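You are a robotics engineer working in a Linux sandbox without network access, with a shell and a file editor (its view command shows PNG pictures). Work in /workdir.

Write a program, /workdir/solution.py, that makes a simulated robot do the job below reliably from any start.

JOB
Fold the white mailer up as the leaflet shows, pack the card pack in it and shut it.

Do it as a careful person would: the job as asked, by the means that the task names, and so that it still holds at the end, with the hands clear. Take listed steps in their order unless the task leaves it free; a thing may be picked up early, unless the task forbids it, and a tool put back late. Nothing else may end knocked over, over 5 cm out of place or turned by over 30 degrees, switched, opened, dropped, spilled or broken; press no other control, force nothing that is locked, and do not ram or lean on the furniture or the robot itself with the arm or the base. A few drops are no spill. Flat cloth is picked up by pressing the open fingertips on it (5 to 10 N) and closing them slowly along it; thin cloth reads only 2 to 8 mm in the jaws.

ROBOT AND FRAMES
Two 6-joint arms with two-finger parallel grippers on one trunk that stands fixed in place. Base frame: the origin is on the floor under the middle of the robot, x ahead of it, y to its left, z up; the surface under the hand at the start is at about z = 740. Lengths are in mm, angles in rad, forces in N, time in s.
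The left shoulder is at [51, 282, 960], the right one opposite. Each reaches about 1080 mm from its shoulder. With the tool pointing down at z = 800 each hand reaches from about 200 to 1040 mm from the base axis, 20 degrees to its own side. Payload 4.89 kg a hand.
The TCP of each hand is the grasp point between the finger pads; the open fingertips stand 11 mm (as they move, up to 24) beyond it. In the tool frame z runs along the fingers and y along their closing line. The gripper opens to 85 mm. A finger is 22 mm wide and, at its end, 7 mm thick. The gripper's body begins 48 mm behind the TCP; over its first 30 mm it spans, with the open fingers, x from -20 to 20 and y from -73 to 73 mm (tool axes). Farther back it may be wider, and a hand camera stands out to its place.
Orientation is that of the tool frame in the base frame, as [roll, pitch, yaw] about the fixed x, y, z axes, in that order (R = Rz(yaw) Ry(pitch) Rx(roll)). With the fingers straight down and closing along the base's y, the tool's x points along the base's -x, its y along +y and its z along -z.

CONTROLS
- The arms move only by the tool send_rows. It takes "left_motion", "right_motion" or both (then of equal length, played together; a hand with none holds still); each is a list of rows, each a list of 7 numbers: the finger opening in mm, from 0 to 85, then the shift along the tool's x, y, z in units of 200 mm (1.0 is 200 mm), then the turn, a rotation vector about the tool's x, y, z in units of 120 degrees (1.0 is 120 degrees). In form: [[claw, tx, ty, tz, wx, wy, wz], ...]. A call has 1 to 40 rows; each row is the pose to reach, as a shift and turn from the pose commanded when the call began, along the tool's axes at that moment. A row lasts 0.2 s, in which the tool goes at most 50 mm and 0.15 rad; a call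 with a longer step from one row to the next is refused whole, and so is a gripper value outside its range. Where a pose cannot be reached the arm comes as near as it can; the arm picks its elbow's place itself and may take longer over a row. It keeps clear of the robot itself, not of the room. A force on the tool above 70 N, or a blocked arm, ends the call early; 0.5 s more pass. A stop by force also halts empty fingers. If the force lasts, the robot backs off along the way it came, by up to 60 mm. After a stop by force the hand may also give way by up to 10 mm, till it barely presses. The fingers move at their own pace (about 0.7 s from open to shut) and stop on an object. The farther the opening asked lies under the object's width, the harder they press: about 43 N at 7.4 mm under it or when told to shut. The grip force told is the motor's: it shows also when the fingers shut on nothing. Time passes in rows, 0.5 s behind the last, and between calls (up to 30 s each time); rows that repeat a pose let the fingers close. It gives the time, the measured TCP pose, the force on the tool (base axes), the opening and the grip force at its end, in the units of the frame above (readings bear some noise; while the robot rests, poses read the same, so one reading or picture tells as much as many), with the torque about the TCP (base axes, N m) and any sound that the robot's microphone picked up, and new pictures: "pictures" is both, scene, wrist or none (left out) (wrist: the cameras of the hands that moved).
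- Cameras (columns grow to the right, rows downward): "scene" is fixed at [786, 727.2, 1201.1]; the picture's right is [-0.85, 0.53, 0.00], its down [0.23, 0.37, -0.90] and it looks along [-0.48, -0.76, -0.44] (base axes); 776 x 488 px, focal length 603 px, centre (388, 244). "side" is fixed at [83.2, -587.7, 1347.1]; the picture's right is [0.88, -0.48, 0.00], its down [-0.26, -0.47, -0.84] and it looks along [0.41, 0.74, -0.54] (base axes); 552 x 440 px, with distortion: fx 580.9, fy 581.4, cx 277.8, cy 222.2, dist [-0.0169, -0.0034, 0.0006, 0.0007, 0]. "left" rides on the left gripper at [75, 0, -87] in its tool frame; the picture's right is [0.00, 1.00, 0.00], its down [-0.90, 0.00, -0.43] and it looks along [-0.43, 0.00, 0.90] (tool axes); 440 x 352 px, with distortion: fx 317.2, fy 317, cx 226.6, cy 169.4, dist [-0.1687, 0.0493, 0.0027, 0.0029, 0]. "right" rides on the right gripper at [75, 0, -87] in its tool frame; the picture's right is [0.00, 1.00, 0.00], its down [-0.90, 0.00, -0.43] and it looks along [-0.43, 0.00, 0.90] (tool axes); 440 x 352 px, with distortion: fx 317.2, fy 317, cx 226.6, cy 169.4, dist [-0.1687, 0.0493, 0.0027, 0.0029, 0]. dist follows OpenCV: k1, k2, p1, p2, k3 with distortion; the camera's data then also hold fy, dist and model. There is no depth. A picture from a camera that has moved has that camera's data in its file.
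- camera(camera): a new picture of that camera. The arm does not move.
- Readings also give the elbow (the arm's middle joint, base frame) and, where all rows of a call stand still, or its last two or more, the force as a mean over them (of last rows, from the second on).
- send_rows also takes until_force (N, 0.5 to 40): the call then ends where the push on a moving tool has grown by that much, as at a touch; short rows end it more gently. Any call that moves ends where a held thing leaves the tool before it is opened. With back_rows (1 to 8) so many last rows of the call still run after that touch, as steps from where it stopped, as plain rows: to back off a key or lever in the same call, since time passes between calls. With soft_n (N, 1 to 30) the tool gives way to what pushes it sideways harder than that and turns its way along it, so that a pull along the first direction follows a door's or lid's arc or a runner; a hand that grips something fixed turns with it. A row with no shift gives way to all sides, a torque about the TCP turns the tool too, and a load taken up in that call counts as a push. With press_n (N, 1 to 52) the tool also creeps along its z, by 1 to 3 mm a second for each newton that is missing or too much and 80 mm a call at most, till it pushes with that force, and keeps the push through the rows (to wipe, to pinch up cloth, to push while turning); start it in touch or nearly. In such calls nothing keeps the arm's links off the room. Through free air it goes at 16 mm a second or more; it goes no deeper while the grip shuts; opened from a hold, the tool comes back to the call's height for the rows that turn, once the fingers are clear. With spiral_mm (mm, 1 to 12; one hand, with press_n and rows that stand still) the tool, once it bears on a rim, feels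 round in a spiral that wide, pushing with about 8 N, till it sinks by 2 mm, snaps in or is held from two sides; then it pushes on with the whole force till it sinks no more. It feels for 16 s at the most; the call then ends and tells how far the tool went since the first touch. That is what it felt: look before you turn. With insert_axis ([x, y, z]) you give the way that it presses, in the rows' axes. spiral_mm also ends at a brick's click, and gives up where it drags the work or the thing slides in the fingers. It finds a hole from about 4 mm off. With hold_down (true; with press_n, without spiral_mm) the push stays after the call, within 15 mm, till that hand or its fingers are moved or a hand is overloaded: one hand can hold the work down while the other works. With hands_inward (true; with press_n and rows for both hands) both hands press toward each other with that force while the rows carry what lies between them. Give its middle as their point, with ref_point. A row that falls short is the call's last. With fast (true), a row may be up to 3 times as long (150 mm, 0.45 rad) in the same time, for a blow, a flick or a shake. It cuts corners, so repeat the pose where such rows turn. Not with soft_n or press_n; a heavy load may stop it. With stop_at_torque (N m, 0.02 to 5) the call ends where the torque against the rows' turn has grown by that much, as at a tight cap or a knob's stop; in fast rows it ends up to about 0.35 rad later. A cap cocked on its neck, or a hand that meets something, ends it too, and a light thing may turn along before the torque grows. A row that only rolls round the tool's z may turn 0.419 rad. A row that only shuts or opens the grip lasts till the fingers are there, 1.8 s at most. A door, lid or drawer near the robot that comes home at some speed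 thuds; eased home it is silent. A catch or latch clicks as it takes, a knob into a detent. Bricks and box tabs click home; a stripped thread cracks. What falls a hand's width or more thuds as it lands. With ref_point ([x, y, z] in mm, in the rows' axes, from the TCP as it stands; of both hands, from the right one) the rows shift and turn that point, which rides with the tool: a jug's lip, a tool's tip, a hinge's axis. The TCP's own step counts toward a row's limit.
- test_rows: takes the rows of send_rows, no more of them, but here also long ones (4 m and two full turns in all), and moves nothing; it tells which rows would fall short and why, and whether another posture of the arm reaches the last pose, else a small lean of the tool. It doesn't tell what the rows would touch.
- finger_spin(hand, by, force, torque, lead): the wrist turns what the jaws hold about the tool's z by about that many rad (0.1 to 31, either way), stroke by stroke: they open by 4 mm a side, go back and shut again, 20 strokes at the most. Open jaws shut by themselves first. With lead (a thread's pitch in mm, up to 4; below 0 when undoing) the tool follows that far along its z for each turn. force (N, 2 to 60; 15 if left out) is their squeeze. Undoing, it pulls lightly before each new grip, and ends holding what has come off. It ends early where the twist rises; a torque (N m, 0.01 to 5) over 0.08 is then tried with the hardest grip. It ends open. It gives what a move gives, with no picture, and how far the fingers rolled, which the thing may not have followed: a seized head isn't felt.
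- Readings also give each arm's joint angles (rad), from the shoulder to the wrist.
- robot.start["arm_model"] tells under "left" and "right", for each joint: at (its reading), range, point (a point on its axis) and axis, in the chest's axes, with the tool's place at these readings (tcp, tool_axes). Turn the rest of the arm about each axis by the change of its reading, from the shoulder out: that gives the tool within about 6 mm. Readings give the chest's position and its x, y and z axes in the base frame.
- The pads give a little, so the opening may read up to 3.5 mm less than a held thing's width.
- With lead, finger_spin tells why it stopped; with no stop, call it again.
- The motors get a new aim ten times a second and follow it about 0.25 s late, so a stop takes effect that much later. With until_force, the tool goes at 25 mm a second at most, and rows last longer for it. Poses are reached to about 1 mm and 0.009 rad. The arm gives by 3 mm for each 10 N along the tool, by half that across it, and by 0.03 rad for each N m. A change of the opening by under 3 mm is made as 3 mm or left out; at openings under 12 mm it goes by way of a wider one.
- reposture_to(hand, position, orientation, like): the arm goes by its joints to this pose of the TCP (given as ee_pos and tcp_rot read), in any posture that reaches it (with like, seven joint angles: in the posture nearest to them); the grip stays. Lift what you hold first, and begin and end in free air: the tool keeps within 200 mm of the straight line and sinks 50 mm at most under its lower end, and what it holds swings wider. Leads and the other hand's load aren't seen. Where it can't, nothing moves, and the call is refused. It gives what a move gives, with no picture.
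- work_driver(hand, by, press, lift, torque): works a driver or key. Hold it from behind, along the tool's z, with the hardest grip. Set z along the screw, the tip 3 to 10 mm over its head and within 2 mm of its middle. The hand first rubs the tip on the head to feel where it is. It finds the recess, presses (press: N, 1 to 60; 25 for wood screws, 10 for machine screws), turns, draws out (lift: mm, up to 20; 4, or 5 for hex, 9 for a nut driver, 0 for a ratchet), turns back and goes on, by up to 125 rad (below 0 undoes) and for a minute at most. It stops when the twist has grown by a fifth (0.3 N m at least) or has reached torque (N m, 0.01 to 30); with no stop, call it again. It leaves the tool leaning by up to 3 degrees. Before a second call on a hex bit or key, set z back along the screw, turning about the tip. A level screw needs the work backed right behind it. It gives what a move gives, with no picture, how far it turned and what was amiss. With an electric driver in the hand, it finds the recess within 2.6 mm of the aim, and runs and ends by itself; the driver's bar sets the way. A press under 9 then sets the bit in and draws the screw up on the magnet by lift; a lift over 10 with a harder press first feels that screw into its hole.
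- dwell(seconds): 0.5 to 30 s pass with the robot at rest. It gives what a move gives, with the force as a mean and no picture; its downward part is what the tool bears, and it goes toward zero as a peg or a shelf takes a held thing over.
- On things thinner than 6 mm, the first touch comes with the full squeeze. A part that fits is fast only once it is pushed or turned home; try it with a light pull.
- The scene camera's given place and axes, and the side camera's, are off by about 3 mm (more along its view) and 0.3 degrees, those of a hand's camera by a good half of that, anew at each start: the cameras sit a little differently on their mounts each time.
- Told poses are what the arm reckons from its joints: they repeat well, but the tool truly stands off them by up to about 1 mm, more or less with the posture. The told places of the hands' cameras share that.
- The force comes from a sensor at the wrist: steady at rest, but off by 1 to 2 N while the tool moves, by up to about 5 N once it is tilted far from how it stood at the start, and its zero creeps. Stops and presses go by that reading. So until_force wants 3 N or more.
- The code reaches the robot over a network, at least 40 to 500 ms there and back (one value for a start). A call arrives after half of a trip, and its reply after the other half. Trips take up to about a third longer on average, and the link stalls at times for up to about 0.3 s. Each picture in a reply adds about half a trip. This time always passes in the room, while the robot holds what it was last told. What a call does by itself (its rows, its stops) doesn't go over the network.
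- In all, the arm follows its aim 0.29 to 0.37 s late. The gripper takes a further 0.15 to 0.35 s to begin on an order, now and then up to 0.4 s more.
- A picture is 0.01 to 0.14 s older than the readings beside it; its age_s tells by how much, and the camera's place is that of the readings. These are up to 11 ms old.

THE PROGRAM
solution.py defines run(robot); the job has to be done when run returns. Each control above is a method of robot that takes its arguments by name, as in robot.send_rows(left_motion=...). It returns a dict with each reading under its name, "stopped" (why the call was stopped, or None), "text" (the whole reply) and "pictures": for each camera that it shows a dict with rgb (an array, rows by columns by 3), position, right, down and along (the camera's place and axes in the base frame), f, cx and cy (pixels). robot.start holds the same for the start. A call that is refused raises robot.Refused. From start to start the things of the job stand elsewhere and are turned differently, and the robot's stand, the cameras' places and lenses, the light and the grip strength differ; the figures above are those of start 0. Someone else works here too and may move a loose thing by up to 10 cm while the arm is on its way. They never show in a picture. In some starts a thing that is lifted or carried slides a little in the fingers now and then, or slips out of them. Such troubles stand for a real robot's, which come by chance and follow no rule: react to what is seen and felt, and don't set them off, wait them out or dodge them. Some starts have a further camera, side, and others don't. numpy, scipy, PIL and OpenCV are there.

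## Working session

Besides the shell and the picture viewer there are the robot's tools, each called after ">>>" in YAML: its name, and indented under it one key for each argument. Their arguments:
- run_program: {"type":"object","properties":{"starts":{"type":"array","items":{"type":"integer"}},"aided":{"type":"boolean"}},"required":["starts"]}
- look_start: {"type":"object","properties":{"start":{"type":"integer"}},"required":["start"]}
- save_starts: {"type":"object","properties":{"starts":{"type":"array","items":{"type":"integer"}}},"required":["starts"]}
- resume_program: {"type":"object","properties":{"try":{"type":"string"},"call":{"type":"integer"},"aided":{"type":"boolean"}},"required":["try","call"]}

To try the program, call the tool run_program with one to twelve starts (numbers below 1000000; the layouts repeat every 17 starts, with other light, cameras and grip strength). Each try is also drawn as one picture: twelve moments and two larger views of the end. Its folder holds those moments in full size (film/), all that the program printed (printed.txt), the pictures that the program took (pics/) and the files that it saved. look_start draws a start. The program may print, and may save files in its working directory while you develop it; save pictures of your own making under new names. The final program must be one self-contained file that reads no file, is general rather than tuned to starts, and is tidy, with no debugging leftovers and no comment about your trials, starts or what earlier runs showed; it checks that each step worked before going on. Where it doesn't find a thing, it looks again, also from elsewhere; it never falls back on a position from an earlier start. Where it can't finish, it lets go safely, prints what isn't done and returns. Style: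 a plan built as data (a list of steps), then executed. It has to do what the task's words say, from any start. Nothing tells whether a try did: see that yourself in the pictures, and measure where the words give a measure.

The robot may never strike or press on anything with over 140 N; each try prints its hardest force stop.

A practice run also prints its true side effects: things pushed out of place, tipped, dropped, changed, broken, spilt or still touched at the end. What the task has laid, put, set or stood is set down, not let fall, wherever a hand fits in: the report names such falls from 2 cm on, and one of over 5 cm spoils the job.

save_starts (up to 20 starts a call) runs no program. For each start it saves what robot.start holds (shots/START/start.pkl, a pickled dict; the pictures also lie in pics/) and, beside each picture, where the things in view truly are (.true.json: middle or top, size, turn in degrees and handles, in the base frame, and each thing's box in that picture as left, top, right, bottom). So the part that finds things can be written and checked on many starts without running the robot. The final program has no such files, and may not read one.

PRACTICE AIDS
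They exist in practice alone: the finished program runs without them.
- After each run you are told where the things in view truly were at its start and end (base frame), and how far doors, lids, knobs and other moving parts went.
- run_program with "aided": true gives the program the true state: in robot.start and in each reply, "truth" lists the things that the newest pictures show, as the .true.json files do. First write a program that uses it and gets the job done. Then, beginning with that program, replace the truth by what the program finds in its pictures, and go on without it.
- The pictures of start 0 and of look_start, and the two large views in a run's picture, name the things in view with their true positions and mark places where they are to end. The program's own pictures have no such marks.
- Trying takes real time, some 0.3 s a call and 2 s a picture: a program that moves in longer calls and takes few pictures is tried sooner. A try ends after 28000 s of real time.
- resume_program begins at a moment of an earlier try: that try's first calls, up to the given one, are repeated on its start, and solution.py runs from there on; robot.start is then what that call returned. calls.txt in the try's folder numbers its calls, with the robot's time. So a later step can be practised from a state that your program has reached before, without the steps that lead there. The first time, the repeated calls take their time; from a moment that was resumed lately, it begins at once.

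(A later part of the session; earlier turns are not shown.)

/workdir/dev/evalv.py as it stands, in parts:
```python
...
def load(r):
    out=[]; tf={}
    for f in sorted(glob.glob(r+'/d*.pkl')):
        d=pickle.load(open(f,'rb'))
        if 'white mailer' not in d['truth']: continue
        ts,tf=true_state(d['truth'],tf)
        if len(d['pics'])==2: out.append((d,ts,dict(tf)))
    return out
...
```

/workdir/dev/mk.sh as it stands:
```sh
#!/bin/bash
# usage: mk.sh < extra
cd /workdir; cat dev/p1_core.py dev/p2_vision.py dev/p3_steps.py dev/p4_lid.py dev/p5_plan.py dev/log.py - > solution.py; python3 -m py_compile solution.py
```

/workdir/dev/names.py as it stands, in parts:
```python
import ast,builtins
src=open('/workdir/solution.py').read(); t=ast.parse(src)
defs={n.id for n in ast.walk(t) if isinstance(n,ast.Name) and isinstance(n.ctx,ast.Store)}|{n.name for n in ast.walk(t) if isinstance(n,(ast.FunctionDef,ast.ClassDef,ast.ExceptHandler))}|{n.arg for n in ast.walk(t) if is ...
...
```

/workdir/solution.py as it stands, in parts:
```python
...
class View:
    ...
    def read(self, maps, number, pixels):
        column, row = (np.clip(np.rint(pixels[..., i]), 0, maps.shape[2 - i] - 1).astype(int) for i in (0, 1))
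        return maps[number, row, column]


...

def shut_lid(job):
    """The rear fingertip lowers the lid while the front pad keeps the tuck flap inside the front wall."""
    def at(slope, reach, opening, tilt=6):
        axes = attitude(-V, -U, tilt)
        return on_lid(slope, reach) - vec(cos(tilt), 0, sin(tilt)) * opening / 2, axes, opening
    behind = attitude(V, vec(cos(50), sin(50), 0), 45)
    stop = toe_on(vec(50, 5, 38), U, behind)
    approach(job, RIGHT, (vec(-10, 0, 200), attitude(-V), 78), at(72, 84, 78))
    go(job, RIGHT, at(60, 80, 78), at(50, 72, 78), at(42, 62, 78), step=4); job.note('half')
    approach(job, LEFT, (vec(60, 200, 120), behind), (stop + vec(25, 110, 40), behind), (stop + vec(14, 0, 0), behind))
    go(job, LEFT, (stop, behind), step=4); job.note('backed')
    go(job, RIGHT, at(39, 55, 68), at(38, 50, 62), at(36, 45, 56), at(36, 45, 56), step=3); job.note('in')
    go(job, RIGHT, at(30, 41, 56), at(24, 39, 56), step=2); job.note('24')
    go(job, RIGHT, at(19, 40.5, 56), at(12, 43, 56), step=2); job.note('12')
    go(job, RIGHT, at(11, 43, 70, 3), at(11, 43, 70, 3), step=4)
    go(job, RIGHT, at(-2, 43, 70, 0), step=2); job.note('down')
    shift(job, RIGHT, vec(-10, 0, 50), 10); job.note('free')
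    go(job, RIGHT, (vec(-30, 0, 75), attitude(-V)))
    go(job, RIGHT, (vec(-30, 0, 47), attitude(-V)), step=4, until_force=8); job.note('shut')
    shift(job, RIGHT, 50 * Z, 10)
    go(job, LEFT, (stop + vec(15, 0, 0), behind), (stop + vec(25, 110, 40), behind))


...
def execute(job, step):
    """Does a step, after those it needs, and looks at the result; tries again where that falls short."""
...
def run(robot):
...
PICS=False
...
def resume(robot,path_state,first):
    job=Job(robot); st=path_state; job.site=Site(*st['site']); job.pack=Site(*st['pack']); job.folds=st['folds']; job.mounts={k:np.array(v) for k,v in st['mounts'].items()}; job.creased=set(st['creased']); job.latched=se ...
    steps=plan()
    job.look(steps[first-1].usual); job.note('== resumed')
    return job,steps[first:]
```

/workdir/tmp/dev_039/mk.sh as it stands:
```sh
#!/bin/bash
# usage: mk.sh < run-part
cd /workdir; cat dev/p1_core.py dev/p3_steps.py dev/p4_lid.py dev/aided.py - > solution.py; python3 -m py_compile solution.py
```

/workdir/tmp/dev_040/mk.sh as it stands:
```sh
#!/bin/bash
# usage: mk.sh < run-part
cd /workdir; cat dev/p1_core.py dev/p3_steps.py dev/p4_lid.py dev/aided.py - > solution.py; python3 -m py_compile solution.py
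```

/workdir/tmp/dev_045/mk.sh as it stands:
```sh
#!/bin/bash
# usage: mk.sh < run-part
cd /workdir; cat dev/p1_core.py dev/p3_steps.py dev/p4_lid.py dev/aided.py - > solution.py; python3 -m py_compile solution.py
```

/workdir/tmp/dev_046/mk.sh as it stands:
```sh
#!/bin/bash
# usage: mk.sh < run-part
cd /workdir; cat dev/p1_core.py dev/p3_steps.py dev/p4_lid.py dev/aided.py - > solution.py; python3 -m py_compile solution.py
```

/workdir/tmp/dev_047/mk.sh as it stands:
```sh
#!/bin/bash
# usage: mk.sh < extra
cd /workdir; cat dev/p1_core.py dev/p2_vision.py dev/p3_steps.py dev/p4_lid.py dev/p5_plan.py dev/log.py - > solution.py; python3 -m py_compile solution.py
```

```bash
cd /workdir; cat dev/p2_vision.py; ls runs/048_start12 runs/048_start12/film runs/048_start10/film
```

```text
# ---------------------------------------------------------------- shapes

def oblong(u0, u1, v0, v1):
    return [(u0, v0), (u1, v0), (u1, v1), (u0, v1)]


def mailer_panels():
    """The blank: for each panel its parent, a point on its crease, the way it points and its outline."""
    notch = [(-98 + 11 * cos(a), 11 * sin(a)) for a in span(90, -90, 30)]
    tuck = [(197.7, 73.5)] + [(217.5 + 22 * sin(a), 51.5 + 22 * cos(a)) for a in span(0, 90, 22.5)]
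    ear = [(52.8, 83.4), (52.8, 126.5), (57, 130), (81, 130), (95, 105), (96.5, 83.4)]
    wing = [(100.5, 77.5), (103, 88), (111, 97), (124, 107), (142, 116.5), (179, 116.5), (192, 77.5)]
    panels = {"base": (None, (0, 0), U, oblong(-51, 51, -85.8, 85.8)),
              "front": ("base", (-51, 0), -U, oblong(-98, -51, -83.4, 83.4) + notch),
              "back": ("base", (51, 0), U, oblong(51, 98.1, -83.4, 83.4)),
              "lid": ("back", (98.1, 0), U, oblong(98.1, 197.7, -77.5, 77.5)),
              "tuck": ("lid", (197.7, 0), U, tuck + [(u, -v) for u, v in tuck[::-1]])}
    for side, hand in HAND.items():
        for name, parent, crease, outline in (
                ("front ear", "front", 83.4, [(-u, v) for u, v in ear]), ("back ear", "back", 83.4, ear),
                ("wing", "lid", 77.5, wing), ("outer", "base", 85.8, oblong(-51, 51, 85.8, 132.8)),
                ("rim", hand + " outer", 132.8, oblong(-49, 49, 132.8, 137.8)),
                ("inner", hand + " rim", 137.8, [(-48.5, 137.8), (48.5, 137.8), (45.5, 183), (-45.5, 183)])):
            panels[f"{hand} {name}"] = (parent, (0, side * crease), side * V, [(u, side * v) for u, v in outline])
    return panels


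def block_panels(length, width, height):
    """A closed block, as the panels that fold into it."""
    u, v, h = length / 2, width / 2, height - 2 * HALF
    return {"base": (None, (0, 0), U, oblong(-u, u, -v, v)),
            "near": ("base", (-u, 0), -U, oblong(-u - h, -u, -v, v)), "far": ("base", (u, 0), U, oblong(u, u + h, -v, v)),
            "left": ("base", (0, v), V, oblong(-u, u, v, v + h)), "right": ("base", (0, -v), -V, oblong(-u, u, -v - h, -v)),
            "top": ("far", (u + h, 0), U, oblong(u + h, 3 * u + h, -v, v))}


class Shape:
    """Panels joined by creases; it tells where its edges are when folded, and which of them show."""
    CELLS, MIDDLE, SPACING = 2, 260, 4.0

    def __init__(self, panels):
        self.panels, self.names = panels, list(panels)
        self.chart = np.full((2 * self.CELLS * self.MIDDLE,) * 2, -1, np.int16)
        for i, (*_, outline) in enumerate(panels.values()):
            cv2.fillPoly(self.chart, [self._cell(np.array(outline))], i)
        spots = []
        for i, (parent, *_, outline) in enumerate(panels.values()):
            for a, b in zip(np.array(outline), np.roll(outline, -1, axis=0)):
                count = max(1, round(np.linalg.norm(b - a) / self.SPACING))
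                along = unit(b - a)
                for p in a + np.outer((np.arange(count) + 0.5) / count, b - a):
                    beside = [self.names[j] for j in self._panel_at(p + np.outer([1, -1], along[::-1] * [1, -1])) if j >= 0]
                    if all(panels[name][0] != self.names[i] for name in beside):
                        spots.append((i, parent in beside, [*p, 0], [*along, 0]))
        self.owner, self.creased, self.spots, self.alongs = map(np.array, zip(*spots))

    def _cell(self, flat):
        return np.clip(np.rint((flat + self.MIDDLE) * self.CELLS), 0, len(self.chart) - 1).astype(np.int32)

    def _panel_at(self, flat):
        cell = self._cell(flat)
        return self.chart[cell[..., 1], cell[..., 0]]

    def frames(self, folds):
        """For each panel, the turn and shift that take it from the flat blank to its place."""
        frames = {None: (np.eye(3), HALF * Z)}
        for name, (parent, (u, v), out, _) in self.panels.items():
            axes, origin = frames[parent]
            fold = axes @ cv2.Rodrigues(vec(out[1], -out[0], 0) * np.radians(folds.get(name, 0)))[0]
            frames[name] = fold, origin + (axes - fold) @ (u, v, 0)
        return map(np.array, zip(*[frames[name] for name in self.names]))

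    def edges(self, folds):
        """Points along all edges, and the direction of the edge at each."""
        axes, origins = (part[self.owner] for part in self.frames(folds))
        return np.einsum("nij,nj->ni", axes, self.spots) + origins, np.einsum("nij,nj->ni", axes, self.alongs)

    def shows(self, folds, points, eye):
        """Which edge points are seen from eye; a crease that is hardly folded is no edge."""
        axes, origins = self.frames(folds)
        starts = (points - origins[:, None]) @ axes
        rays = ((eye - points) / np.linalg.norm(eye - points, axis=1, keepdims=True)) @ axes
        runs = -starts[..., 2] / np.where(abs(rays[..., 2]) < 1e-6, 1e-6, rays[..., 2])
        hit = self._panel_at((starts + runs[..., None] * rays)[..., :2]) == np.arange(len(axes))[:, None]
        flat = np.array([abs(folds.get(name, 0)) < 25 for name in self.names])
        return ~(hit & (runs > 1.5)).any(axis=0) & ~(self.creased & flat[self.owner])


MAILER = Shape(mailer_panels())
PACK = Shape(block_panels(92, 56, 24))
CLOSED_PACK = dict.fromkeys(PACK.names[1:], 90.0)


# ---------------------------------------------------------------- pictures

class View:
    """A picture of a hand's camera, taken with open fingers, and the edges in it by direction."""
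    DIRECTIONS = 12
    FINGERS = ([(0, 290), (100, 205), (132, 205), (132, 265), (85, 352), (0, 352)],
               [(440, 280), (355, 205), (322, 205), (322, 265), (368, 352), (440, 352)])

    def __init__(self, picture, side):
        self.side, self.eye = side, vec(*picture["position"])
        self.axes = np.column_stack([picture[k] for k in ("right", "down", "along")])
        self.focal, self.centre = vec(picture["f"], picture.get("fy", picture["f"])), vec(picture["cx"], picture["cy"])
        self.lens = picture.get("dist", [0.0] * 5)
        self.rgb = np.asarray(picture["rgb"], np.float32)
        self.clear = np.zeros(self.rgb.shape[:2], np.uint8)
        self.clear[4:-4, 4:-4] = 1
        cv2.fillPoly(self.clear, [np.array(finger) for finger in self.FINGERS], 0)
        self.energy, self.ridges = self._find_edges()
        self._fields = {}

    def _find_edges(self):
        level = np.log(self.rgb + 0.1 * np.median(self.rgb))
        light, tint = level.mean(axis=2), cv2.GaussianBlur(level[..., 0] - level[..., 2], (0, 0), 0.8)
        x, y = np.meshgrid(np.arange(-8, 9.0), np.arange(-8, 9.0))
        energy = []
        angles = np.arange(self.DIRECTIONS) * 180 / self.DIRECTIONS
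        for angle in angles:
            along, across = x * cos(angle) + y * sin(angle), y * cos(angle) - x * sin(angle)
            bell = np.exp(-along ** 2 / 18 - across ** 2 / 2)
            bell /= bell.sum()
            step, line = across * bell, (across ** 2 - (across ** 2 * bell).sum()) * bell
            energy.append(np.sqrt(cv2.filter2D(light, -1, step) ** 2 + np.maximum(cv2.filter2D(light, -1, line), 0) ** 2
                                  + 2 * cv2.filter2D(tint, -1, step) ** 2))
        energy = np.array(energy)

        def beside(k):
            return np.array([cv2.warpAffine(e, np.array([[1, 0, -k * sin(a)], [0, 1, k * cos(a)]]), e.shape[::-1])
                             for e, a in zip(energy, angles)])
        crest = (energy >= np.maximum(beside(1), beside(-1))) & (energy >= 0.8 * energy.max(axis=0)) & (self.clear > 0)
        grain = max(0.004, 2 * np.median(energy))
        height = (energy - np.minimum(beside(3), beside(-3)) - grain) / (grain + 0.012)
        return energy, (crest * np.clip(height, 0, 1)).astype(np.float32)

    def field(self, slack):
        """How well an edge of each direction fits at each pixel, give or take slack pixels; clutter counts as nothing."""
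        if slack not in self._fields:
            def blurred(size):
                return np.array([cv2.GaussianBlur(r, (0, 0), size) for r in self.ridges]) * 2.5 * slack
            fit = np.minimum(blurred(slack), 1) - 0.6 * np.minimum(blurred(3 * slack), 1)
            self._fields[slack] = (np.maximum(fit, 0) - 0.15) * self.clear
        return self._fields[slack]

    def project(self, points, error=np.zeros(6)):
        """Pixels of points in the base frame; error is the camera's shift and turn on its mount."""
        seen = ((points - self.eye) @ self.axes - error[:3]) @ cv2.Rodrigues(np.radians(error[3:]))[0]
        x, y = (seen[..., i] / np.maximum(seen[..., 2], 1) for i in (0, 1))
        k1, k2, p1, p2, k3 = self.lens
        r2 = np.minimum(x * x + y * y, 1.6)
        radial = 1 + r2 * (k1 + r2 * (k2 + r2 * k3))
        return np.stack([x * radial + 2 * p1 * x * y + p2 * (r2 + 2 * x * x),
                         y * radial + 2 * p2 * x * y + p1 * (r2 + 2 * y * y)], axis=-1) * self.focal + self.centre

    def bearing(self, points, alongs):
        """For edge points: the direction's number, the normal in the picture, and the length shown."""
        run = self.project(points + alongs) - self.project(points)
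        length = np.linalg.norm(run, axis=1) + 1e-9
        number = np.rint(np.arctan2(run[:, 1], run[:, 0]) / np.pi * self.DIRECTIONS).astype(int) % self.DIRECTIONS
        return number, run[:, ::-1] * [-1, 1] / length[:, None], np.minimum(length, 1.0)

    def read(self, maps, number, pixels):
        column, row = (np.clip(np.rint(pixels[..., i]), 0, maps.shape[2 - i] - 1).astype(int) for i in (0, 1))
        return maps[number, row, column]


class Sighting:
    """Fits a shape to the edges in some views."""

    def __init__(self, shape, views, mounts):
        self.shape, self.views, self.mounts = shape, views, mounts

    def _seen(self, site, folds):
        points, alongs = self.shape.edges(folds)
        for view in self.views:
            shown = np.flatnonzero(self.shape.shows(folds, points, site.local(view.eye)))
            at = site.point(points[shown])
            number, normal, length = view.bearing(at, alongs[shown] @ site.axes.T)
            yield view, shown, at, number, normal, length * np.where(self.shape.creased[shown], 0.6, 1)

    def score(self, site, folds, slack, shifts=np.zeros((1, 3)), every=1):
        """The support that the pictures give to the shape at this site, for each of some shifts."""
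        total = 0
        for view, _, *edge in self._seen(site, folds):
            at, number, _, length = (part[::every] for part in edge)
            total += view.read(view.field(slack), number, view.project(at + shifts[:, None], self.mounts[view.side])) @ length
        return total * every

    def share(self, site, folds):
        """The part of the edges in view that is found in the pictures."""
        found = whole = 1e-6
        for view, _, at, number, _, length in self._seen(site, folds):
            value = view.read(view.field(1.5), number, view.project(at, self.mounts[view.side]))
            found, whole = found + length @ (value > 0.1), whole + length @ (value != 0)
        return found / max(whole, 25)

    def search(self, site, folds, reach, swing, slack=6.0):
        """The best site within reach mm and swing degrees, sought from coarse to fine."""
        radius = np.percentile(np.linalg.norm(self.shape.edges(folds)[0][:, :2], axis=1), 70)
        best = [site]
        while slack >= 1.5:
            step = 1.6 * slack
            twist = min(np.degrees(step / radius), 10)
            line = np.arange(-np.ceil(reach / step), np.ceil(reach / step) + 1) * step
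            shifts = np.array([(x, y, 0) for x in line for y in line])
            found = []
            for near in best:
                for yaw in near.yaw + np.arange(-np.ceil(swing / twist), np.ceil(swing / twist) + 1) * twist:
                    scores = self.score(Site(*near.origin[:2], yaw), folds, slack, shifts, max(1, int(slack / 1.5)))
                    found.append((scores.max(), Site(*(near.origin + shifts[scores.argmax()])[:2], wrap(yaw))))
            best = [s for _, s in sorted(found, key=lambda f: -f[0])[:int(2 * slack)]]
            reach, swing, slack = step, twist / 2, slack / 2
        return best[0]

    def scan(self, site, folds, name, low, high):
        """The best angle of one crease; where the pictures do not tell, the one it is taken to have."""
        angles = np.append(folds[name], span(low, high, 2))
        scores = [self.score(site, {**folds, name: a}, 1.5)[0] - min(abs(a - folds[name]) / 5, 4) for a in angles]
        return angles[np.argmax(scores)]

    def settle(self, site, folds, loose=(), calibrate=False):
        """Draws the site, the loose creases and, if asked, the cameras' mounts onto the nearest edges."""
        sides = sorted(self.mounts) if calibrate else []
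        spread = np.array([5, 5, 3] + [4] * len(loose) + [1.2, 1.2, 3.0, 0.15, 0.15, 0.15] * len(sides))
        first = np.concatenate([site.origin[:2], [site.yaw], [folds[name] for name in loose], np.zeros(6 * len(sides))])

        def unpack(x):
            mounts = dict(zip(sides, x[3 + len(loose):].reshape(-1, 6)))
            return Site(*x[:3]), {**folds, **dict(zip(loose, x[3:]))}, {**self.mounts, **mounts}

        def pixels(x):
            site, folds, mounts = unpack(x)
            points = site.point(self.shape.edges(folds)[0])
            return np.array([view.project(points, mounts[view.side]) for view in self.views])
        x, offsets = first.copy(), np.arange(-4, 4.01, 0.25)
        for slack in (2.5, 2.0, 1.5, 1.2, 1.0, 1.0):
            here = pixels(x)
            slopes = np.stack([(pixels(x + 0.01 * d) - here) * 100 for d in np.diag(spread)], axis=-1)
            normal_matrix, pull = np.eye(len(x)), (first - x) / spread
            for i, (view, shown, _, number, normal, length) in enumerate(self._seen(*unpack(x)[:2])):
                line = here[i, shown, None] + offsets[:, None] * normal[:, None]
                where = np.broadcast_arrays(number[:, None], line[..., 1], line[..., 0])
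                energy = map_coordinates(view.energy, where, order=1)
                energy = gaussian_filter1d(energy, 1.5, axis=1)
                crest = (energy > np.roll(energy, 1, axis=1)) & (energy >= np.roll(energy, -1, axis=1)) & (abs(offsets) < 3.9)
                worth = crest * view.read(view.field(1.5), number[:, None], line).clip(0) * np.exp(-0.5 * (offsets / slack) ** 2)
                weight = 0.5 * length * worth.max(axis=1)
                rows = np.einsum("ni,nik->nk", normal, slopes[i, shown])
                normal_matrix += rows.T @ (rows * weight[:, None])
                pull += rows.T @ (weight * offsets[worth.argmax(axis=1)])
            x += spread * np.linalg.solve(normal_matrix, pull)
        site, folds, mounts = unpack(x)
        self.mounts.update(mounts)
        return site, folds

    def follow(self, site, likely, other, loose):
        """The site and folds of a mailer that was at site; its loose creases may be anywhere from likely to other."""
        site = max([self.search(site, likely, 18, 7, 3.0)] + [self.search(site, f, 120, 45) for f in (likely, other)],
                   key=lambda s: max(self.score(s, f, 1.5)[0] for f in (likely, other)))
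        folds = dict(likely)
        for _ in range(2):
            for name in loose:
                low, high = sorted((likely[name], other[name]))
                margin = 30 if high > low else 14
                folds[name] = self.scan(site, folds, name, low - margin, high + margin)
            site, folds = self.settle(site, folds, loose)
        return site, folds


def pack_print():
    """The brightness of the pack's top and of the table round it, 2 mm a pixel."""
    u, v = np.meshgrid(np.arange(-51, 52, 2.0), np.arange(-33, 34, 2.0))
    flower = np.hypot(u + 17.5, v)
    top = np.select([(abs(u) > 46) | (abs(v) > 28), flower < 23.5, (abs(u - 27) < 15) & (abs(v) < 15)],
                    [0.45, np.interp(flower, [0, 13, 20], [0.9, 0.8, 0.45]), 0.83], 1.0)
    return cv2.GaussianBlur(top.astype(np.float32), (0, 0), 1.1)


def spot_pack(views, mounts, near, reach):
    """The site of the pack within about reach mm of a point, by the print on its top; None if it does not show."""
    top = pack_print()
    greys = [cv2.GaussianBlur(view.rgb.mean(axis=2), (0, 0), 1.6 * view.focal[0] / (view.eye[2] - TABLE)) for view in views]

    def matches(site, reach):
        """The best likeness and its site, for each view and each way round, at this site's yaw."""
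        grid = np.dstack(np.broadcast_arrays(np.arange(-reach - 51, reach + 52, 2.0),
                                             np.arange(-reach - 33, reach + 34, 2.0)[:, None], 24.0))
        for view, grey in zip(views, greys):
            pixels = view.project(site.point(grid), mounts[view.side]).astype(np.float32)
            plan = cv2.remap(grey, pixels, None, cv2.INTER_LINEAR, borderMode=cv2.BORDER_REFLECT)
            inside = view.read(view.clear[None], 0, pixels)[17:-16, 26:-25]
            for pattern in (top, top[:, ::-1].copy()):
                _, value, _, at = cv2.minMaxLoc(cv2.matchTemplate(plan, pattern, cv2.TM_CCOEFF_NORMED) * inside)
                yield value, Site(*site.point([2 * at[0] - reach, 2 * at[1] - reach, 0])[:2], site.yaw)
    rough = max((m for yaw in range(0, 180, 6) for m in matches(Site(*near[:2], yaw), reach)), key=lambda m: m[0])[1]
    site = Sighting(PACK, views, mounts).settle(rough, CLOSED_PACK)[0]
    spot_pack.likeness = max(value for value, _ in matches(site, 4))
    return site if spot_pack.likeness > 0.7 else None
runs/048_start10/film:
00_0s.png
01_18s.png
02_40s.png
03_55s.png
04_68s.png
05_94s.png
06_108s.png
07_132s.png
08_156s.png
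09_182s.png
10_230s.png
11_247s.png

runs/048_start12:
calls.txt
d01_view.pkl
d02_view.pkl
d03_view.pkl
d04_view.pkl
d05_view.pkl
d06_view.pkl
d07_view.pkl
d08_view.pkl
d09_view.pkl
d10_view.pkl
d11_view.pkl
d12_view.pkl
d13_view.pkl
d14_view.pkl
d15_view.pkl
d16_view.pkl
d17_view.pkl
d18_view.pkl
d19_view.pkl
d20_view.pkl
d21_view.pkl
d22_view.pkl
d23_view.pkl
d24_view.pkl
d25_view.pkl
d26_view.pkl
d27_view.pkl
d28_view.pkl
d29_view.pkl
d30_view.pkl
d31_trouble.pkl
d32_view.pkl
d33_view.pkl
d34_trouble.pkl
d35_view.pkl
d36_view.pkl
film
film.png
log.txt
n01_view.png
n02_view.png
n03_view.png
n04_view.png
n05_view.png
n06_view.png
n07_view.png
n08_view.png
n09_view.png
n10_view.png
n11_view.png
n12_view.png
n13_view.png
n14_view.png
n15_view.png
n16_view.png
n17_view.png
n18_view.png
n19_view.png
n20_view.png
n21_view.png
n22_view.png
n23_view.png
n24_view.png
n25_view.png
n26_view.png
n27_view.png
n28_view.png
n29_view.png
n30_view.png
n31_trouble.png
n32_view.png
n33_view.png
n34_trouble.png
n35_view.png
n36_view.png
pics
printed.txt
solution.py

runs/048_start12/film:
00_0s.png
01_33s.png
02_65s.png
03_102s.png
04_134s.png
05_179s.png
06_236s.png
07_301s.png
08_377s.png
09_490s.png
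10_611s.png
11_749s.png
```

```bash
cd /workdir; python3 - <<'E'
import cv2,numpy as np
r='runs/048_start12/'
ims=[cv2.imread(r+n) for n in ('n27_view.png','n28_view.png','n30_view.png')]
cv2.imwrite('tmp/a.png',np.vstack(ims))
E
cat runs/048_start12/printed.txt | cut -c1-250; cat runs/048_start10/printed.txt | cut -c1-250
```

```text
A try to shut the lid was broken off: a move was stopped: stopped in row 5 (left hand): the force on the tool passed its limit at 79 N (the readings are from after the stop); the commanded pose is now the measured one.
A try to shut the lid was broken off: a move was stopped: stopped in row 6 (left hand): the force on the tool passed its limit at 78 N (the readings are from after the stop); the commanded pose is now the measured one.
Stopped: every try to shut the lid has failed.  Not done: shut the lid.
A try to stand the front and back walls up was broken off: a pose is out of reach.
Stopped: a pose is out of reach.  Not done: stand the front and back walls up; fold the right ears in; fold the left ears in; roll the right wall over; roll the left wall over; put the card pack in; fold the tuck flap and the wings; crease the lid; s
```

View /workdir/tmp/a.png

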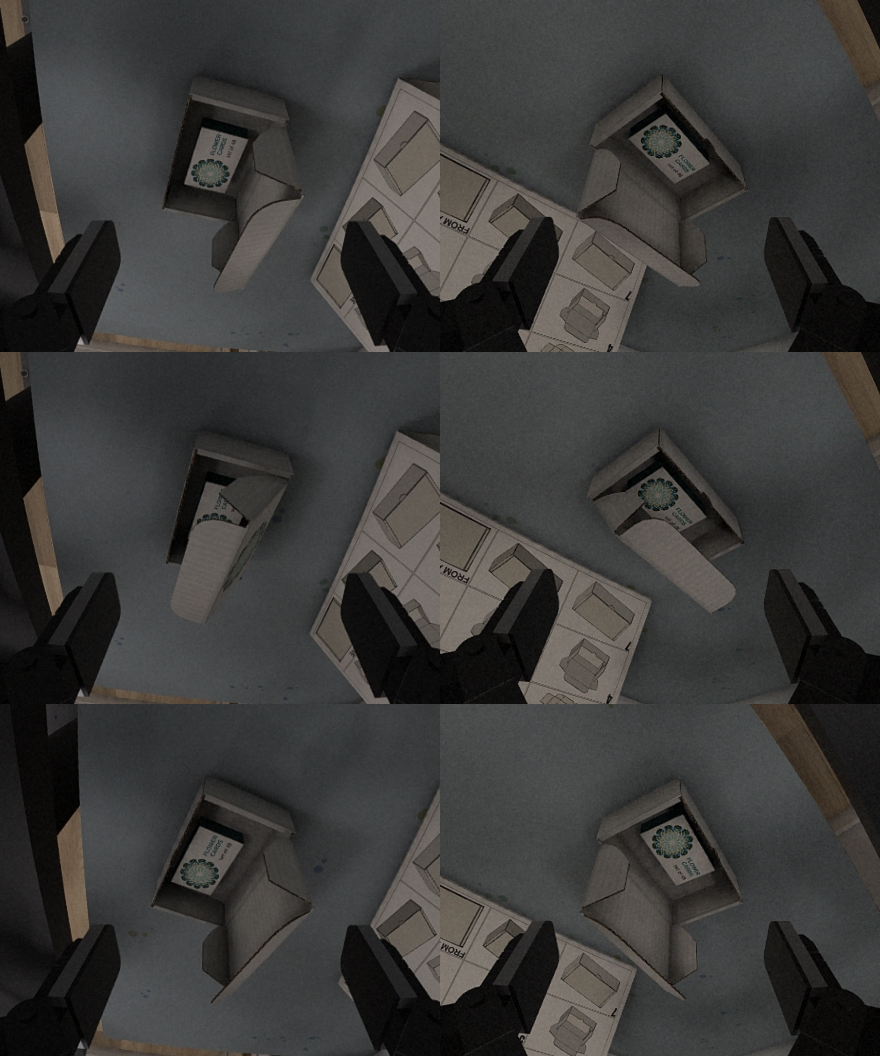

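```bash
cd /workdir; cat > dev/res.sh <<'E'
#!/bin/bash
# usage: res.sh pklfile first nsteps [PICS] ; builds solution.py resuming from the state
python3 - "$1" "$2" "$3" "${4:-False}" <<'P' | /workdir/dev/mk.sh
import pickle,sys
d=pickle.load(open(sys.argv[1],'rb'))['state']
d['mounts']={k:[round(float(x),3) for x in v] for k,v in d['mounts'].items()}
d['site']=tuple(map(float,d['site'])); d['pack']=tuple(map(float,d['pack'])); d['free']=float(d['free']); d['folds']={k:float(v) for k,v in d['folds'].items()}
print(f"PICS={sys.argv[4]}\nST={d!r}\ndef run(robot):\n    job,steps=resume(robot,ST,{sys.argv[2]})\n    try:\n        for st in steps[:{sys.argv[3]}]: execute(job,st)\n    except Trouble as t: print('STOP',t)\n")
print('#call',d['call'],file=sys.stderr)
P
E
chmod +x dev/res.sh; dev/res.sh runs/048_start12/d28_view.pkl 10 1 True; python3 - <<'E'
s=open('/workdir/solution.py').read()
s=s.replace("for st in steps[:1]: execute(job,st)","shut_lid(job)")
open('/workdir/solution.py','w').write(s)
E
sed -n 250,262p runs/048_start12/calls.txt | cut -c1-150; tail -8 solution.py | cut -c1-200
```

```text
250 625.5 s camera
251 632.5 s send_rows
252 641.3 s send_rows
253 643.0 s send_rows
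254 646.6 s send_rows
255 649.2 s send_rows
256 649.3 s camera
257 649.7 s camera
258 656.0 s send_rows
259 659.4 s send_rows
260 662.7 s send_rows
261 664.2 s send_rows
262 667.0 s send_rows
PICS=True
ST={'site': (426.6920859239863, 135.41353810815787, -3.5612145063760297), 'pack': (424.2459483944049, 126.75776522790626, 85.49851106001668), 'folds': {'front': 89.81399403450673, 'back': 89.720181755
def run(robot):
    job,steps=resume(robot,ST,10)
    try:
        shut_lid(job)
    except Trouble as t: print('STOP',t)
#call 257
```

>>> resume_program:
  try: "048_start12"
  call: 255
  aided: true

```text
start 12: the program ran to its end; ended at 686 s after 25 calls; force stops 0; side effects: none; picture: runs/049_start12/film.png
truly, at the start (base frame, mm): white mailer middle [331.0, 176.0, 741.0], turned -97.0 degrees; card pack middle [364.0, -156.0, 752.0], turned -63.0 degrees; white mailer inside top [335.0, 176.0, 742.0], turned -97.0 degrees; mailer leaflet middle [730.0, 88.0, 873.0], turned -81.0 degrees; white mailer right lid wing middle [470.0, 65.0, 741.0], turned to 0.0 degrees (shut 90.0, open 0.0); white mailer left lid wing middle [491.0, 253.0, 741.0], turned to 0.0 degrees (shut 90.0, open 0.0); white mailer left back ear middle [416.0, 272.0, 741.0], turned to 0.0 degrees (shut 90.0, open 0.0); white mailer left inner wall middle [350.0, 335.0, 741.0], turned to 0.0 degrees (shut 90.0, open 0.0); white mailer left wall top middle [347.0, 310.0, 741.0], turned to -0.0 degrees (shut 90.0, open 0.0); white mailer right back ear middle [392.0, 63.0, 741.0], turned to 0.0 degrees (shut 90.0, open 0.0); white mailer left outer wall middle [344.0, 285.0, 741.0], turned to -0.0 degrees (shut 90.0, open 0.0); white mailer tuck flap middle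 [548.0, 151.0, 741.0], turned to -0.0 degrees (shut 90.0, open 0.0); white mailer right inner wall middle [313.0, 17.0, 741.0], turned to 0.0 degrees (shut 90.0, open 0.0); white mailer lid middle [478.0, 159.0, 741.0], turned to -0.0 degrees (shut 90.0, open 0.0); white mailer right wall top middle [316.0, 42.0, 741.0], turned to -0.0 degrees (shut 90.0, open 0.0); white mailer right outer wall middle [319.0, 67.0, 741.0], turned to -0.0 degrees (shut 90.0, open 0.0)
truly, at the end (base frame, mm): white mailer middle [430.0, 137.0, 741.0], turned -93.0 degrees; card pack middle [427.0, 128.0, 754.0], turned 86.0 degrees; white mailer inside top [434.0, 137.0, 742.0], turned -93.0 degrees; white mailer lid middle [430.0, 137.0, 786.0], turned to 91.2 degrees (shut 90.0, open 0.0); white mailer front wall middle [379.0, 140.0, 764.0], turned to 89.4 degrees (shut 90.0, open 0.0); white mailer tuck flap middle [381.0, 140.0, 764.0], turned to 88.3 degrees (shut 90.0, open 0.0); white mailer left back ear middle [464.0, 219.0, 762.0], turned to 89.4 degrees (shut 90.0, open 0.0); white mailer left wall top middle [435.0, 220.0, 788.0], turned to 88.3 degrees (shut 90.0, open 0.0); white mailer right wall top middle [425.0, 53.0, 788.0], turned to 88.4 degrees (shut 90.0, open 0.0); white mailer right lid wing middle [425.0, 63.0, 769.0], turned to 103.2 degrees (shut 90.0, open 0.0); white mailer left outer wall middle [435.0, 223.0, 765.0], turned to 89.4 degrees (shut 90.0, open 0.0); white mailer back wall middle [481.0, 134.0, 765.0], turned to 91.1 degrees (shut 90.0, open 0.0); white mailer left lid wing middle [434.0, 214.0, 769.0], turned to 91.9 degrees (shut 90.0, open 0.0); white mailer left inner wall middle [435.0, 218.0, 765.0], turned to 90.8 degrees (shut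 90.0, open 0.0); white mailer right inner wall middle [425.0, 56.0, 765.0], turned to 90.7 degrees (shut 90.0, open 0.0); white mailer right front ear middle [396.0, 55.0, 763.0], turned to 89.4 degrees (shut 90.0, open 0.0)
truly, parts that move: white mailer right lid wing turns from 90 (shut) to 0 (open) degrees: 0 at the start, 0 to 172.1 on the way, 103.2 at the end; white mailer left lid wing turns from 90 (shut) to 0 (open) degrees: 0 at the start, -0.8 to 170 on the way, 91.9 at the end; white mailer left back ear turns from 90 (shut) to 0 (open) degrees: 0 at the start, -67.4 to 160.7 on the way, 89.4 at the end; white mailer left inner wall turns from 90 (shut) to 0 (open) degrees: 0 at the start, 0 to 105.4 on the way, 90.8 at the end; white mailer left wall top turns from 90 (shut) to 0 (open) degrees: -0 at the start, -1 to 99 on the way, 88.3 at the end; white mailer right back ear turns from 90 (shut) to 0 (open) degrees: 0 at the start, -67.4 to 159 on the way, 89.4 at the end; white mailer left outer wall turns from 90 (shut) to 0 (open) degrees: -0 at the start, -3.8 to 90.5 on the way, 89.4 at the end; white mailer tuck flap turns from 90 (shut) to 0 (open) degrees: -0 at the start, -0 to 134.1 on the way, 88.3 at the end
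```

```bash
cd /workdir; cat runs/049_start12/log.txt; ls runs/049_start12; python3 - <<'E'
import pickle,glob
for f in sorted(glob.glob('/workdir/runs/04[789]_start*/log.txt')):
    L=[l for l in open(f) if any(k in l for k in('] in ','] 24 ','] 12 ','] down ','== crease the lid','== resumed','== shut'))]
    if L: print(f); print(''.join(l[:170].rstrip()+'\n' for l in L[:6]))
E
```

```text
[1 c2 t649] == resumed @[433. 135.] -3.5 sh0.85 pk0.67 err[-0.6 -1. ] -1 perr[-7. -1.] F=90 B=92 Lid=27 T=69 lW=91 lO=90 rW=102 rO=91 fmax0
[2 c5 t659] half err[-0.6 -1. ] -1 Lid/46 F[1 0 0][0 1 2] w[85.1, 78.5]
[3 c8 t664] backed err[ 2.4 -1. ] -1 Lid/44 F[ 2 0 -1][0 0 1] w[0.0, 78.5]
[4 c10 t668] in err[ 1.4 -1. ] 0 Lid/47 T/90 F[ 7 0 -3][-4 -2 23] w[0.0, 60.4]
[5 c13 t671] 24 err[-0.6 -1. ] -1 Lid/64 T/115 F[ 3 0 -1][-2 0 3] w[0.0, 55.7] stopped in row 6 (right hand):
[6 c15 t673] 12 err[ 0.4 -1. ] -1 Lid/71 T/113 F[ 2 0 -1][3 0 5] w[0.0, 56.4]
[7 c18 t676] down err[ 3.4 -2. ] -1 Lid/91 T/88 F[ 2 0 -1][-1 0 2] w[0.0, 69.9]
[8 c20 t678] free err[ 3.4 -2. ] -1 Lid/91 T/88 F[ 2 0 -1][0 0 0] w[0.0, 69.9]
[9 c23 t682] shut err[ 3.4 -2. ] -1 Lid/91 T/88 F[ 1 0 -1][0 0 0] w[0.0, 0.0]
calls.txt
d01_view.pkl
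d02_half.pkl
d03_backed.pkl
d04_in.pkl
d05_24.pkl
d06_12.pkl
d07_down.pkl
d08_free.pkl
d09_shut.pkl
film
film.png
log.txt
n01_view.png
n02_half.png
n03_backed.png
n04_in.png
n05_24.png
n06_12.png
n07_down.png
n08_free.png
n09_shut.png
pics
printed.txt
solution.py
/workdir/runs/047_start1/log.txt
[28 c257 t751] == crease the lid @[430. 175.] -3.7 sh0.88 pk0.54 err[-0.6 0.2] 0 perr[-3. 1.] F=90 B=92 Lid=28 T=69 lW=95/97 lO=90 rW=103 rO=90 fmax2
[28 c263 t774] in F[-1 -1 0][0 1 5] w[0.0, 56.4] stopped in row 10 (right hand): the held thing left the tool; the commanded pose is now the measured one
[28 c264 t776] 24 F[-1 0 0][-3 -1 6] w[0.0, 55.9]
[28 c265 t778] 12 F[-1 -1 0][2 0 4] w[0.0, 56.4]
[28 c267 t782] down F[-1 -1 0][0 0 4] w[0.0, 70.7]
[29 c275 t796] == shut the lid @[425. 175.] -3.9 sh0.89 pk0.51 err[-0.6 -0. ] 0 perr[2. 1.] F=90 B=91 Lid=91 T=85 lW=95/97 lO=90 rW=110/103 rO=91 fmax7

/workdir/runs/047_start4/log.txt
[27 c239 t600] == crease the lid @[436. 122.] -1.9 sh0.83 pk0.66 err[-1.6 -2.1] 0 perr[-8. -2.] F=90 B=91 Lid=28 T=68 lW=90/92 lO=90 rW=102 rO=90 fmax2
[27 c244 t618] in F[ 2 0 -1][-2 -5 19] w[0.0, 61.3]
[27 c246 t621] 24 F[-1 1 0][-1 -1 4] w[0.0, 56.3] stopped in row 6 (right hand): the held thing left the tool; the commanded pose is now the measured one
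[27 c247 t623] 12 F[-1 0 0][2 0 3] w[0.0, 56.8]
[27 c249 t626] down F[-1 1 0][ 0 -1 2] w[0.0, 70.0]
[28 c257 t638] == shut the lid @[432. 121.] -2.4 sh0.90 pk0.50 err[-1.7 -1.6] -0 perr[-4. -2.] F=90 B=91 Lid=91 T=86/90 lW=90/92 lO=89 rW=109/103 rO=91 fmax20

/workdir/runs/048_start11/log.txt
[26 c246 t700] == crease the lid @[431. 121.] -1.6 sh0.87 pk0.59 F=91 B=91 Lid=29 T=70 lW=93 lO=91 rW=101 rO=90 fmax2
[26 c252 t721] in F[ 0 -1 -1][0 2 3] w[0.0, 56.3] stopped in row 10 (right hand)
[26 c253 t723] 24 F[ 0 -1 -1][-1 2 5] w[0.0, 56.3]
[26 c254 t725] 12 F[ 0 -1 -1][2 0 4] w[0.0, 56.8]
[26 c256 t728] down F[ 0 -1 -1][0 0 3] w[0.0, 70.8]
[27 c264 t742] == shut the lid @[426. 121.] -1.9 sh0.85 pk0.54 F=91 B=90 Lid=92 T=84 lW=93 lO=92 rW=109 rO=90 fmax5

/workdir/runs/048_start12/log.txt
[28 c257 t649] == crease the lid @[433. 135.] -3.5 sh0.84 pk0.67 F=90 B=91 Lid=28 T=69 lW=90 lO=90 rW=102 rO=91 fmax2
[28 c262 t667] in F[ 7 0 -3][-3 -4 24] w[0.0, 60.4]
[28 c263 t669] 24 F[ 7 1 -3][-3 -5 30] w[0.0, 61.2]
[28 c264 t672] 12 F[ 2 0 -1][ 0 -3 34] w[0.0, 62.9]
[28 c266 t675] down F[ 1 0 -1][-1 -5 38] w[0.0, 78.5]
[30 c278 t691] == shut the lid @[371. 123.] -12.6 sh0.76 pk0.88 F=90 B=94 Lid=85 T=90 lW=90 lO=90 rW=109 rO=90 fmax38

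/workdir/runs/048_start15/log.txt
[23 c226 t578] == crease the lid @[428. 177.] -2.0 sh0.78 pk0.69 F=90 B=92 Lid=27 T=69 lW=89 lO=89 rW=102 rO=91 fmax3
[23 c231 t596] in F[ 1 -1 0][-2 -3 18] w[0.0, 60.8]
[23 c233 t599] 24 F[ 0 -1 0][ 0 -1 4] w[0.0, 56.5] stopped in row 6 (right hand):
[23 c234 t601] 12 F[ 0 -1 0][3 0 5] w[0.0, 56.8]
[23 c236 t604] down F[ 0 -1 -1][0 0 4] w[0.0, 70.0]
[24 c244 t615] == shut the lid @[424. 176.] -2.0 sh0.83 pk0.55 F=90 B=92 Lid=90 T=86 lW=89 lO=89 rW=109 rO=92 fmax19

/workdir/runs/048_start16/log.txt
[24 c237 t611] == crease the lid @[431. 124.] -1.8 sh0.89 pk0.67 F=90 B=91 Lid=28 T=69 lW=90 lO=89 rW=102 rO=90 fmax2
[24 c242 t630] in F[ 2 -2 -2][-3 -3 21] w[0.0, 60.4]
[24 c243 t632] 24 F[-2 -2 0][1 0 2] w[0.0, 57.2]
[24 c245 t635] 12 F[-2 -2 0][ 2 -1 5] w[0.0, 56.8] stopped in row 4 (right hand):
[24 c247 t638] down F[-2 -2 0][0 0 3] w[0.0, 70.0]
[25 c255 t650] == shut the lid @[424. 124.] -2.4 sh0.88 pk0.54 F=90 B=92 Lid=90 T=85 lW=90 lO=88 rW=108 rO=90 fmax21

/workdir/runs/048_start2/log.txt
[27 c257 t654] == crease the lid @[438. 153.] 0.2 sh0.86 pk0.61 F=91 B=90 Lid=29 T=69 lW=91 lO=90 rW=102 rO=90 fmax2
[27 c262 t672] in F[-1 2 0][-2 2 7] w[0.0, 55.4]
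[27 c263 t675] 24 F[-1 2 0][1 1 7] w[0.0, 62.0]
[27 c264 t676] 12 F[-1 2 0][ 6 -2 16] w[0.0, 62.0]
[27 c267 t681] down F[-1 2 0][-2 -3 11] w[0.0, 71.4] stopped in row 3 (right hand):
[28 c276 t693] == shut the lid @[426. 152.] -0.3 sh0.89 pk0.54 F=91 B=90 Lid=91 T=84 lW=91 lO=89 rW=108 rO=91 fmax17

/workdir/runs/048_start6/log.txt
[26 c245 t675] == crease the lid @[424. 172.] -1.5 sh0.89 pk0.64 F=91 B=91 Lid=29 T=70 lW=93 lO=90 rW=102 rO=90 fmax2
[26 c250 t694] in F[ 0 -2 -2][ 3 -3 15] w[0.0, 60.4]
[26 c252 t698] 24 F[ 0 -2 -2][-2 -1 7] w[0.0, 56.4] stopped in row 5 (right hand):
[26 c253 t700] 12 F[ 0 -2 -2][ 1 -1 5] w[0.0, 56.4]
[26 c255 t703] down F[ 0 -2 -1][0 0 4] w[0.0, 70.8]
[27 c263 t716] == shut the lid @[419. 170.] -2.1 sh0.91 pk0.56 F=91 B=91 Lid=91 T=85 lW=93 lO=89 rW=109 rO=91 fmax15

/workdir/runs/048_start8/log.txt
[30 c267 t734] == crease the lid @[441. 138.] -0.2 sh0.86 pk0.69 F=90 B=91 Lid=30 T=70 lW=91 lO=89 rW=101 rO=90 fmax3
[30 c272 t754] in F[ 2 2 -4][-1 -2 15] w[0.0, 62.0]
[30 c273 t757] 24 F[ 1 2 -3][-1 2 5] w[0.0, 57.2]
[30 c274 t759] 12 F[ 1 2 -3][3 0 5] w[0.0, 58.0]
[30 c276 t762] down F[ 1 2 -3][0 0 4] w[0.0, 70.4]
[31 c284 t776] == shut the lid @[438. 138.] -0.3 sh0.87 pk0.52 F=91 B=91 Lid=91 T=85 lW=91 lO=89 rW=107 rO=90 fmax15

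/workdir/runs/049_start12/log.txt
[1 c2 t649] == resumed @[433. 135.] -3.5 sh0.85 pk0.67 err[-0.6 -1. ] -1 perr[-7. -1.] F=90 B=92 Lid=27 T=69 lW=91 lO=90 rW=102 rO=91 fmax0
[4 c10 t668] in err[ 1.4 -1. ] 0 Lid/47 T/90 F[ 7 0 -3][-4 -2 23] w[0.0, 60.4]
[5 c13 t671] 24 err[-0.6 -1. ] -1 Lid/64 T/115 F[ 3 0 -1][-2 0 3] w[0.0, 55.7] stopped in row 6 (right hand):
[6 c15 t673] 12 err[ 0.4 -1. ] -1 Lid/71 T/113 F[ 2 0 -1][3 0 5] w[0.0, 56.4]
[7 c18 t676] down err[ 3.4 -2. ] -1 Lid/91 T/88 F[ 2 0 -1][-1 0 2] w[0.0, 69.9]
```

```bash
cd /workdir; cat dev/vt.py | head -60; cat dev/evalv.py | head -50
```

```text
"""vision test helpers"""
import pickle,glob,time,sys
for f in('p1_core','p2_vision'): exec(open(f'/workdir/dev/{f}.py').read())
LONG={'front':'front wall','back':'back wall','lid':'lid','tuck':'tuck flap'}
for h in('left','right'): LONG.update({h+' front ear':h+' front ear',h+' back ear':h+' back ear',h+' wing':h+' lid wing',h+' outer':h+' outer wall',h+' rim':h+' wall top',h+' inner':h+' inner wall'})
SH=dict(zip(LONG,'F B Lid T lfe lbe lW lO lT lI rfe rbe rW rO rT rI'.split()))
def true_state(T,prev={}):
    folds={n:(T[l]['now'] if l in T else prev.get(n,0)) for n,l in LONG.items()}
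    m=T['white mailer']; s=Site(*m['centre'][:2],wrap(m['yaw']+90))
    R,t=MAILER.frames(folds); A=[(0,0)];B=[m['centre'][:2]]
    for i,n in enumerate(MAILER.names):
        chain=[n]
        while MAILER.panels[chain[-1]][0] not in(None,'base'): chain.append(MAILER.panels[chain[-1]][0])
        if n!='base' and all(LONG[c] in T for c in chain) and not('ear' in n or 'wing' in n or 'inner' in n or n=='tuck'):
            o=np.array(MAILER.panels[n][3]); c=(o.min(0)+o.max(0))/2; A.append((R[i]@[*c,0]+t[i])[:2]); B.append(T[LONG[n]]['centre'][:2])
    A=np.array(A);B=np.array(B)
    if len(A)>3:
        a=A-A.mean(0);b=B-B.mean(0); yaw=np.degrees(np.arctan2((a[:,0]*b[:,1]-a[:,1]*b[:,0]).sum(),(a*b).sum())); o=B.mean(0)-turn(Z,yaw)[:2,:2]@A.mean(0); s=Site(*o,yaw)
    return s,folds
def views(d): return [View(d['pics'][HAND[s]],s) for s in HAND if HAND[s] in d['pics']]
def draw(v,shape,site,folds,err=np.zeros(6),sc=2,col=(0,0,255),im=None):
    if im is None: im=cv2.resize((255*(v.rgb[:,:,::-1]/max(v.rgb.max(),1))**0.8).astype(np.uint8),None,fx=sc,fy=sc,interpolation=cv2.INTER_CUBIC)
    P,_=shape.edges(folds); sh=shape.shows(folds,P,site.local(v.eye))
    for p in v.project(site.point(P[sh]),err): cv2.circle(im,tuple(np.rint(((p+.5)*sc-.5)*8).astype(int)),8,col,-1,cv2.LINE_AA,3)
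    return im
import sys; sys.path.insert(0,'/workdir/dev')
import vt
from vt import *
def load(r):
    out=[]; tf={}
    for f in sorted(glob.glob(r+'/d*.pkl')):
        d=pickle.load(open(f,'rb'))
        if 'white mailer' not in d['truth']: continue
        ts,tf=true_state(d['truth'],tf)
        if len(d['pics'])==2: out.append((d,ts,dict(tf)))
    return out
def ev(pat,every=2):
    R=[]
    for r in sorted(glob.glob('/workdir/runs/'+pat)):
        D=load(r); mounts={s:np.zeros(6) for s in HAND}; flat=dict.fromkeys(MAILER.names[1:],0.)
        S=Sighting(MAILER,views(D[0][0])+views(D[1][0]),mounts); s,_=S.settle(D[1][1],flat); s,_=S.settle(s,flat,calibrate=True); E=[np.r_[(s.origin-D[1][1].origin)[:2],s.yaw-D[1][1].yaw]]
        for d,ts,tf in D[3::every]:
            st=d['state'] if 'state' in d else None; f={**(st['folds'] if st else tf),**{n:tf[n] for n in tf if LONG[n] in d['truth']}}
            s,_=Sighting(MAILER,views(d),mounts).settle(ts,f,['front','back','lid','tuck']); E.append(np.r_[(s.origin-ts.origin)[:2],s.yaw-ts.yaw])
        E=np.array(E); R.append(np.r_[E[0],E[1:].mean(0),E[1:].std(0),mounts[1][2],mounts[-1][2]]); print(r[-11:],R[-1].round(1))
    R=np.array(R); print('mean',R.mean(0).round(2),'\nrms',np.sqrt((R**2).mean(0)).round(2))
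if __name__=='__main__': ev(sys.argv[1])
```

```bash
cd /workdir; python3 - <<'E'
import cv2,numpy as np
r='runs/049_start12/'
ims=[cv2.imread(r+n) for n in ('n03_backed.png','n04_in.png','n05_24.png','n06_12.png')]
print(ims[0].shape)
cv2.imwrite('tmp/a.png',np.vstack([np.hstack(ims[:2]),np.hstack(ims[2:])]))
E
```

```text
(488, 776, 3)
```

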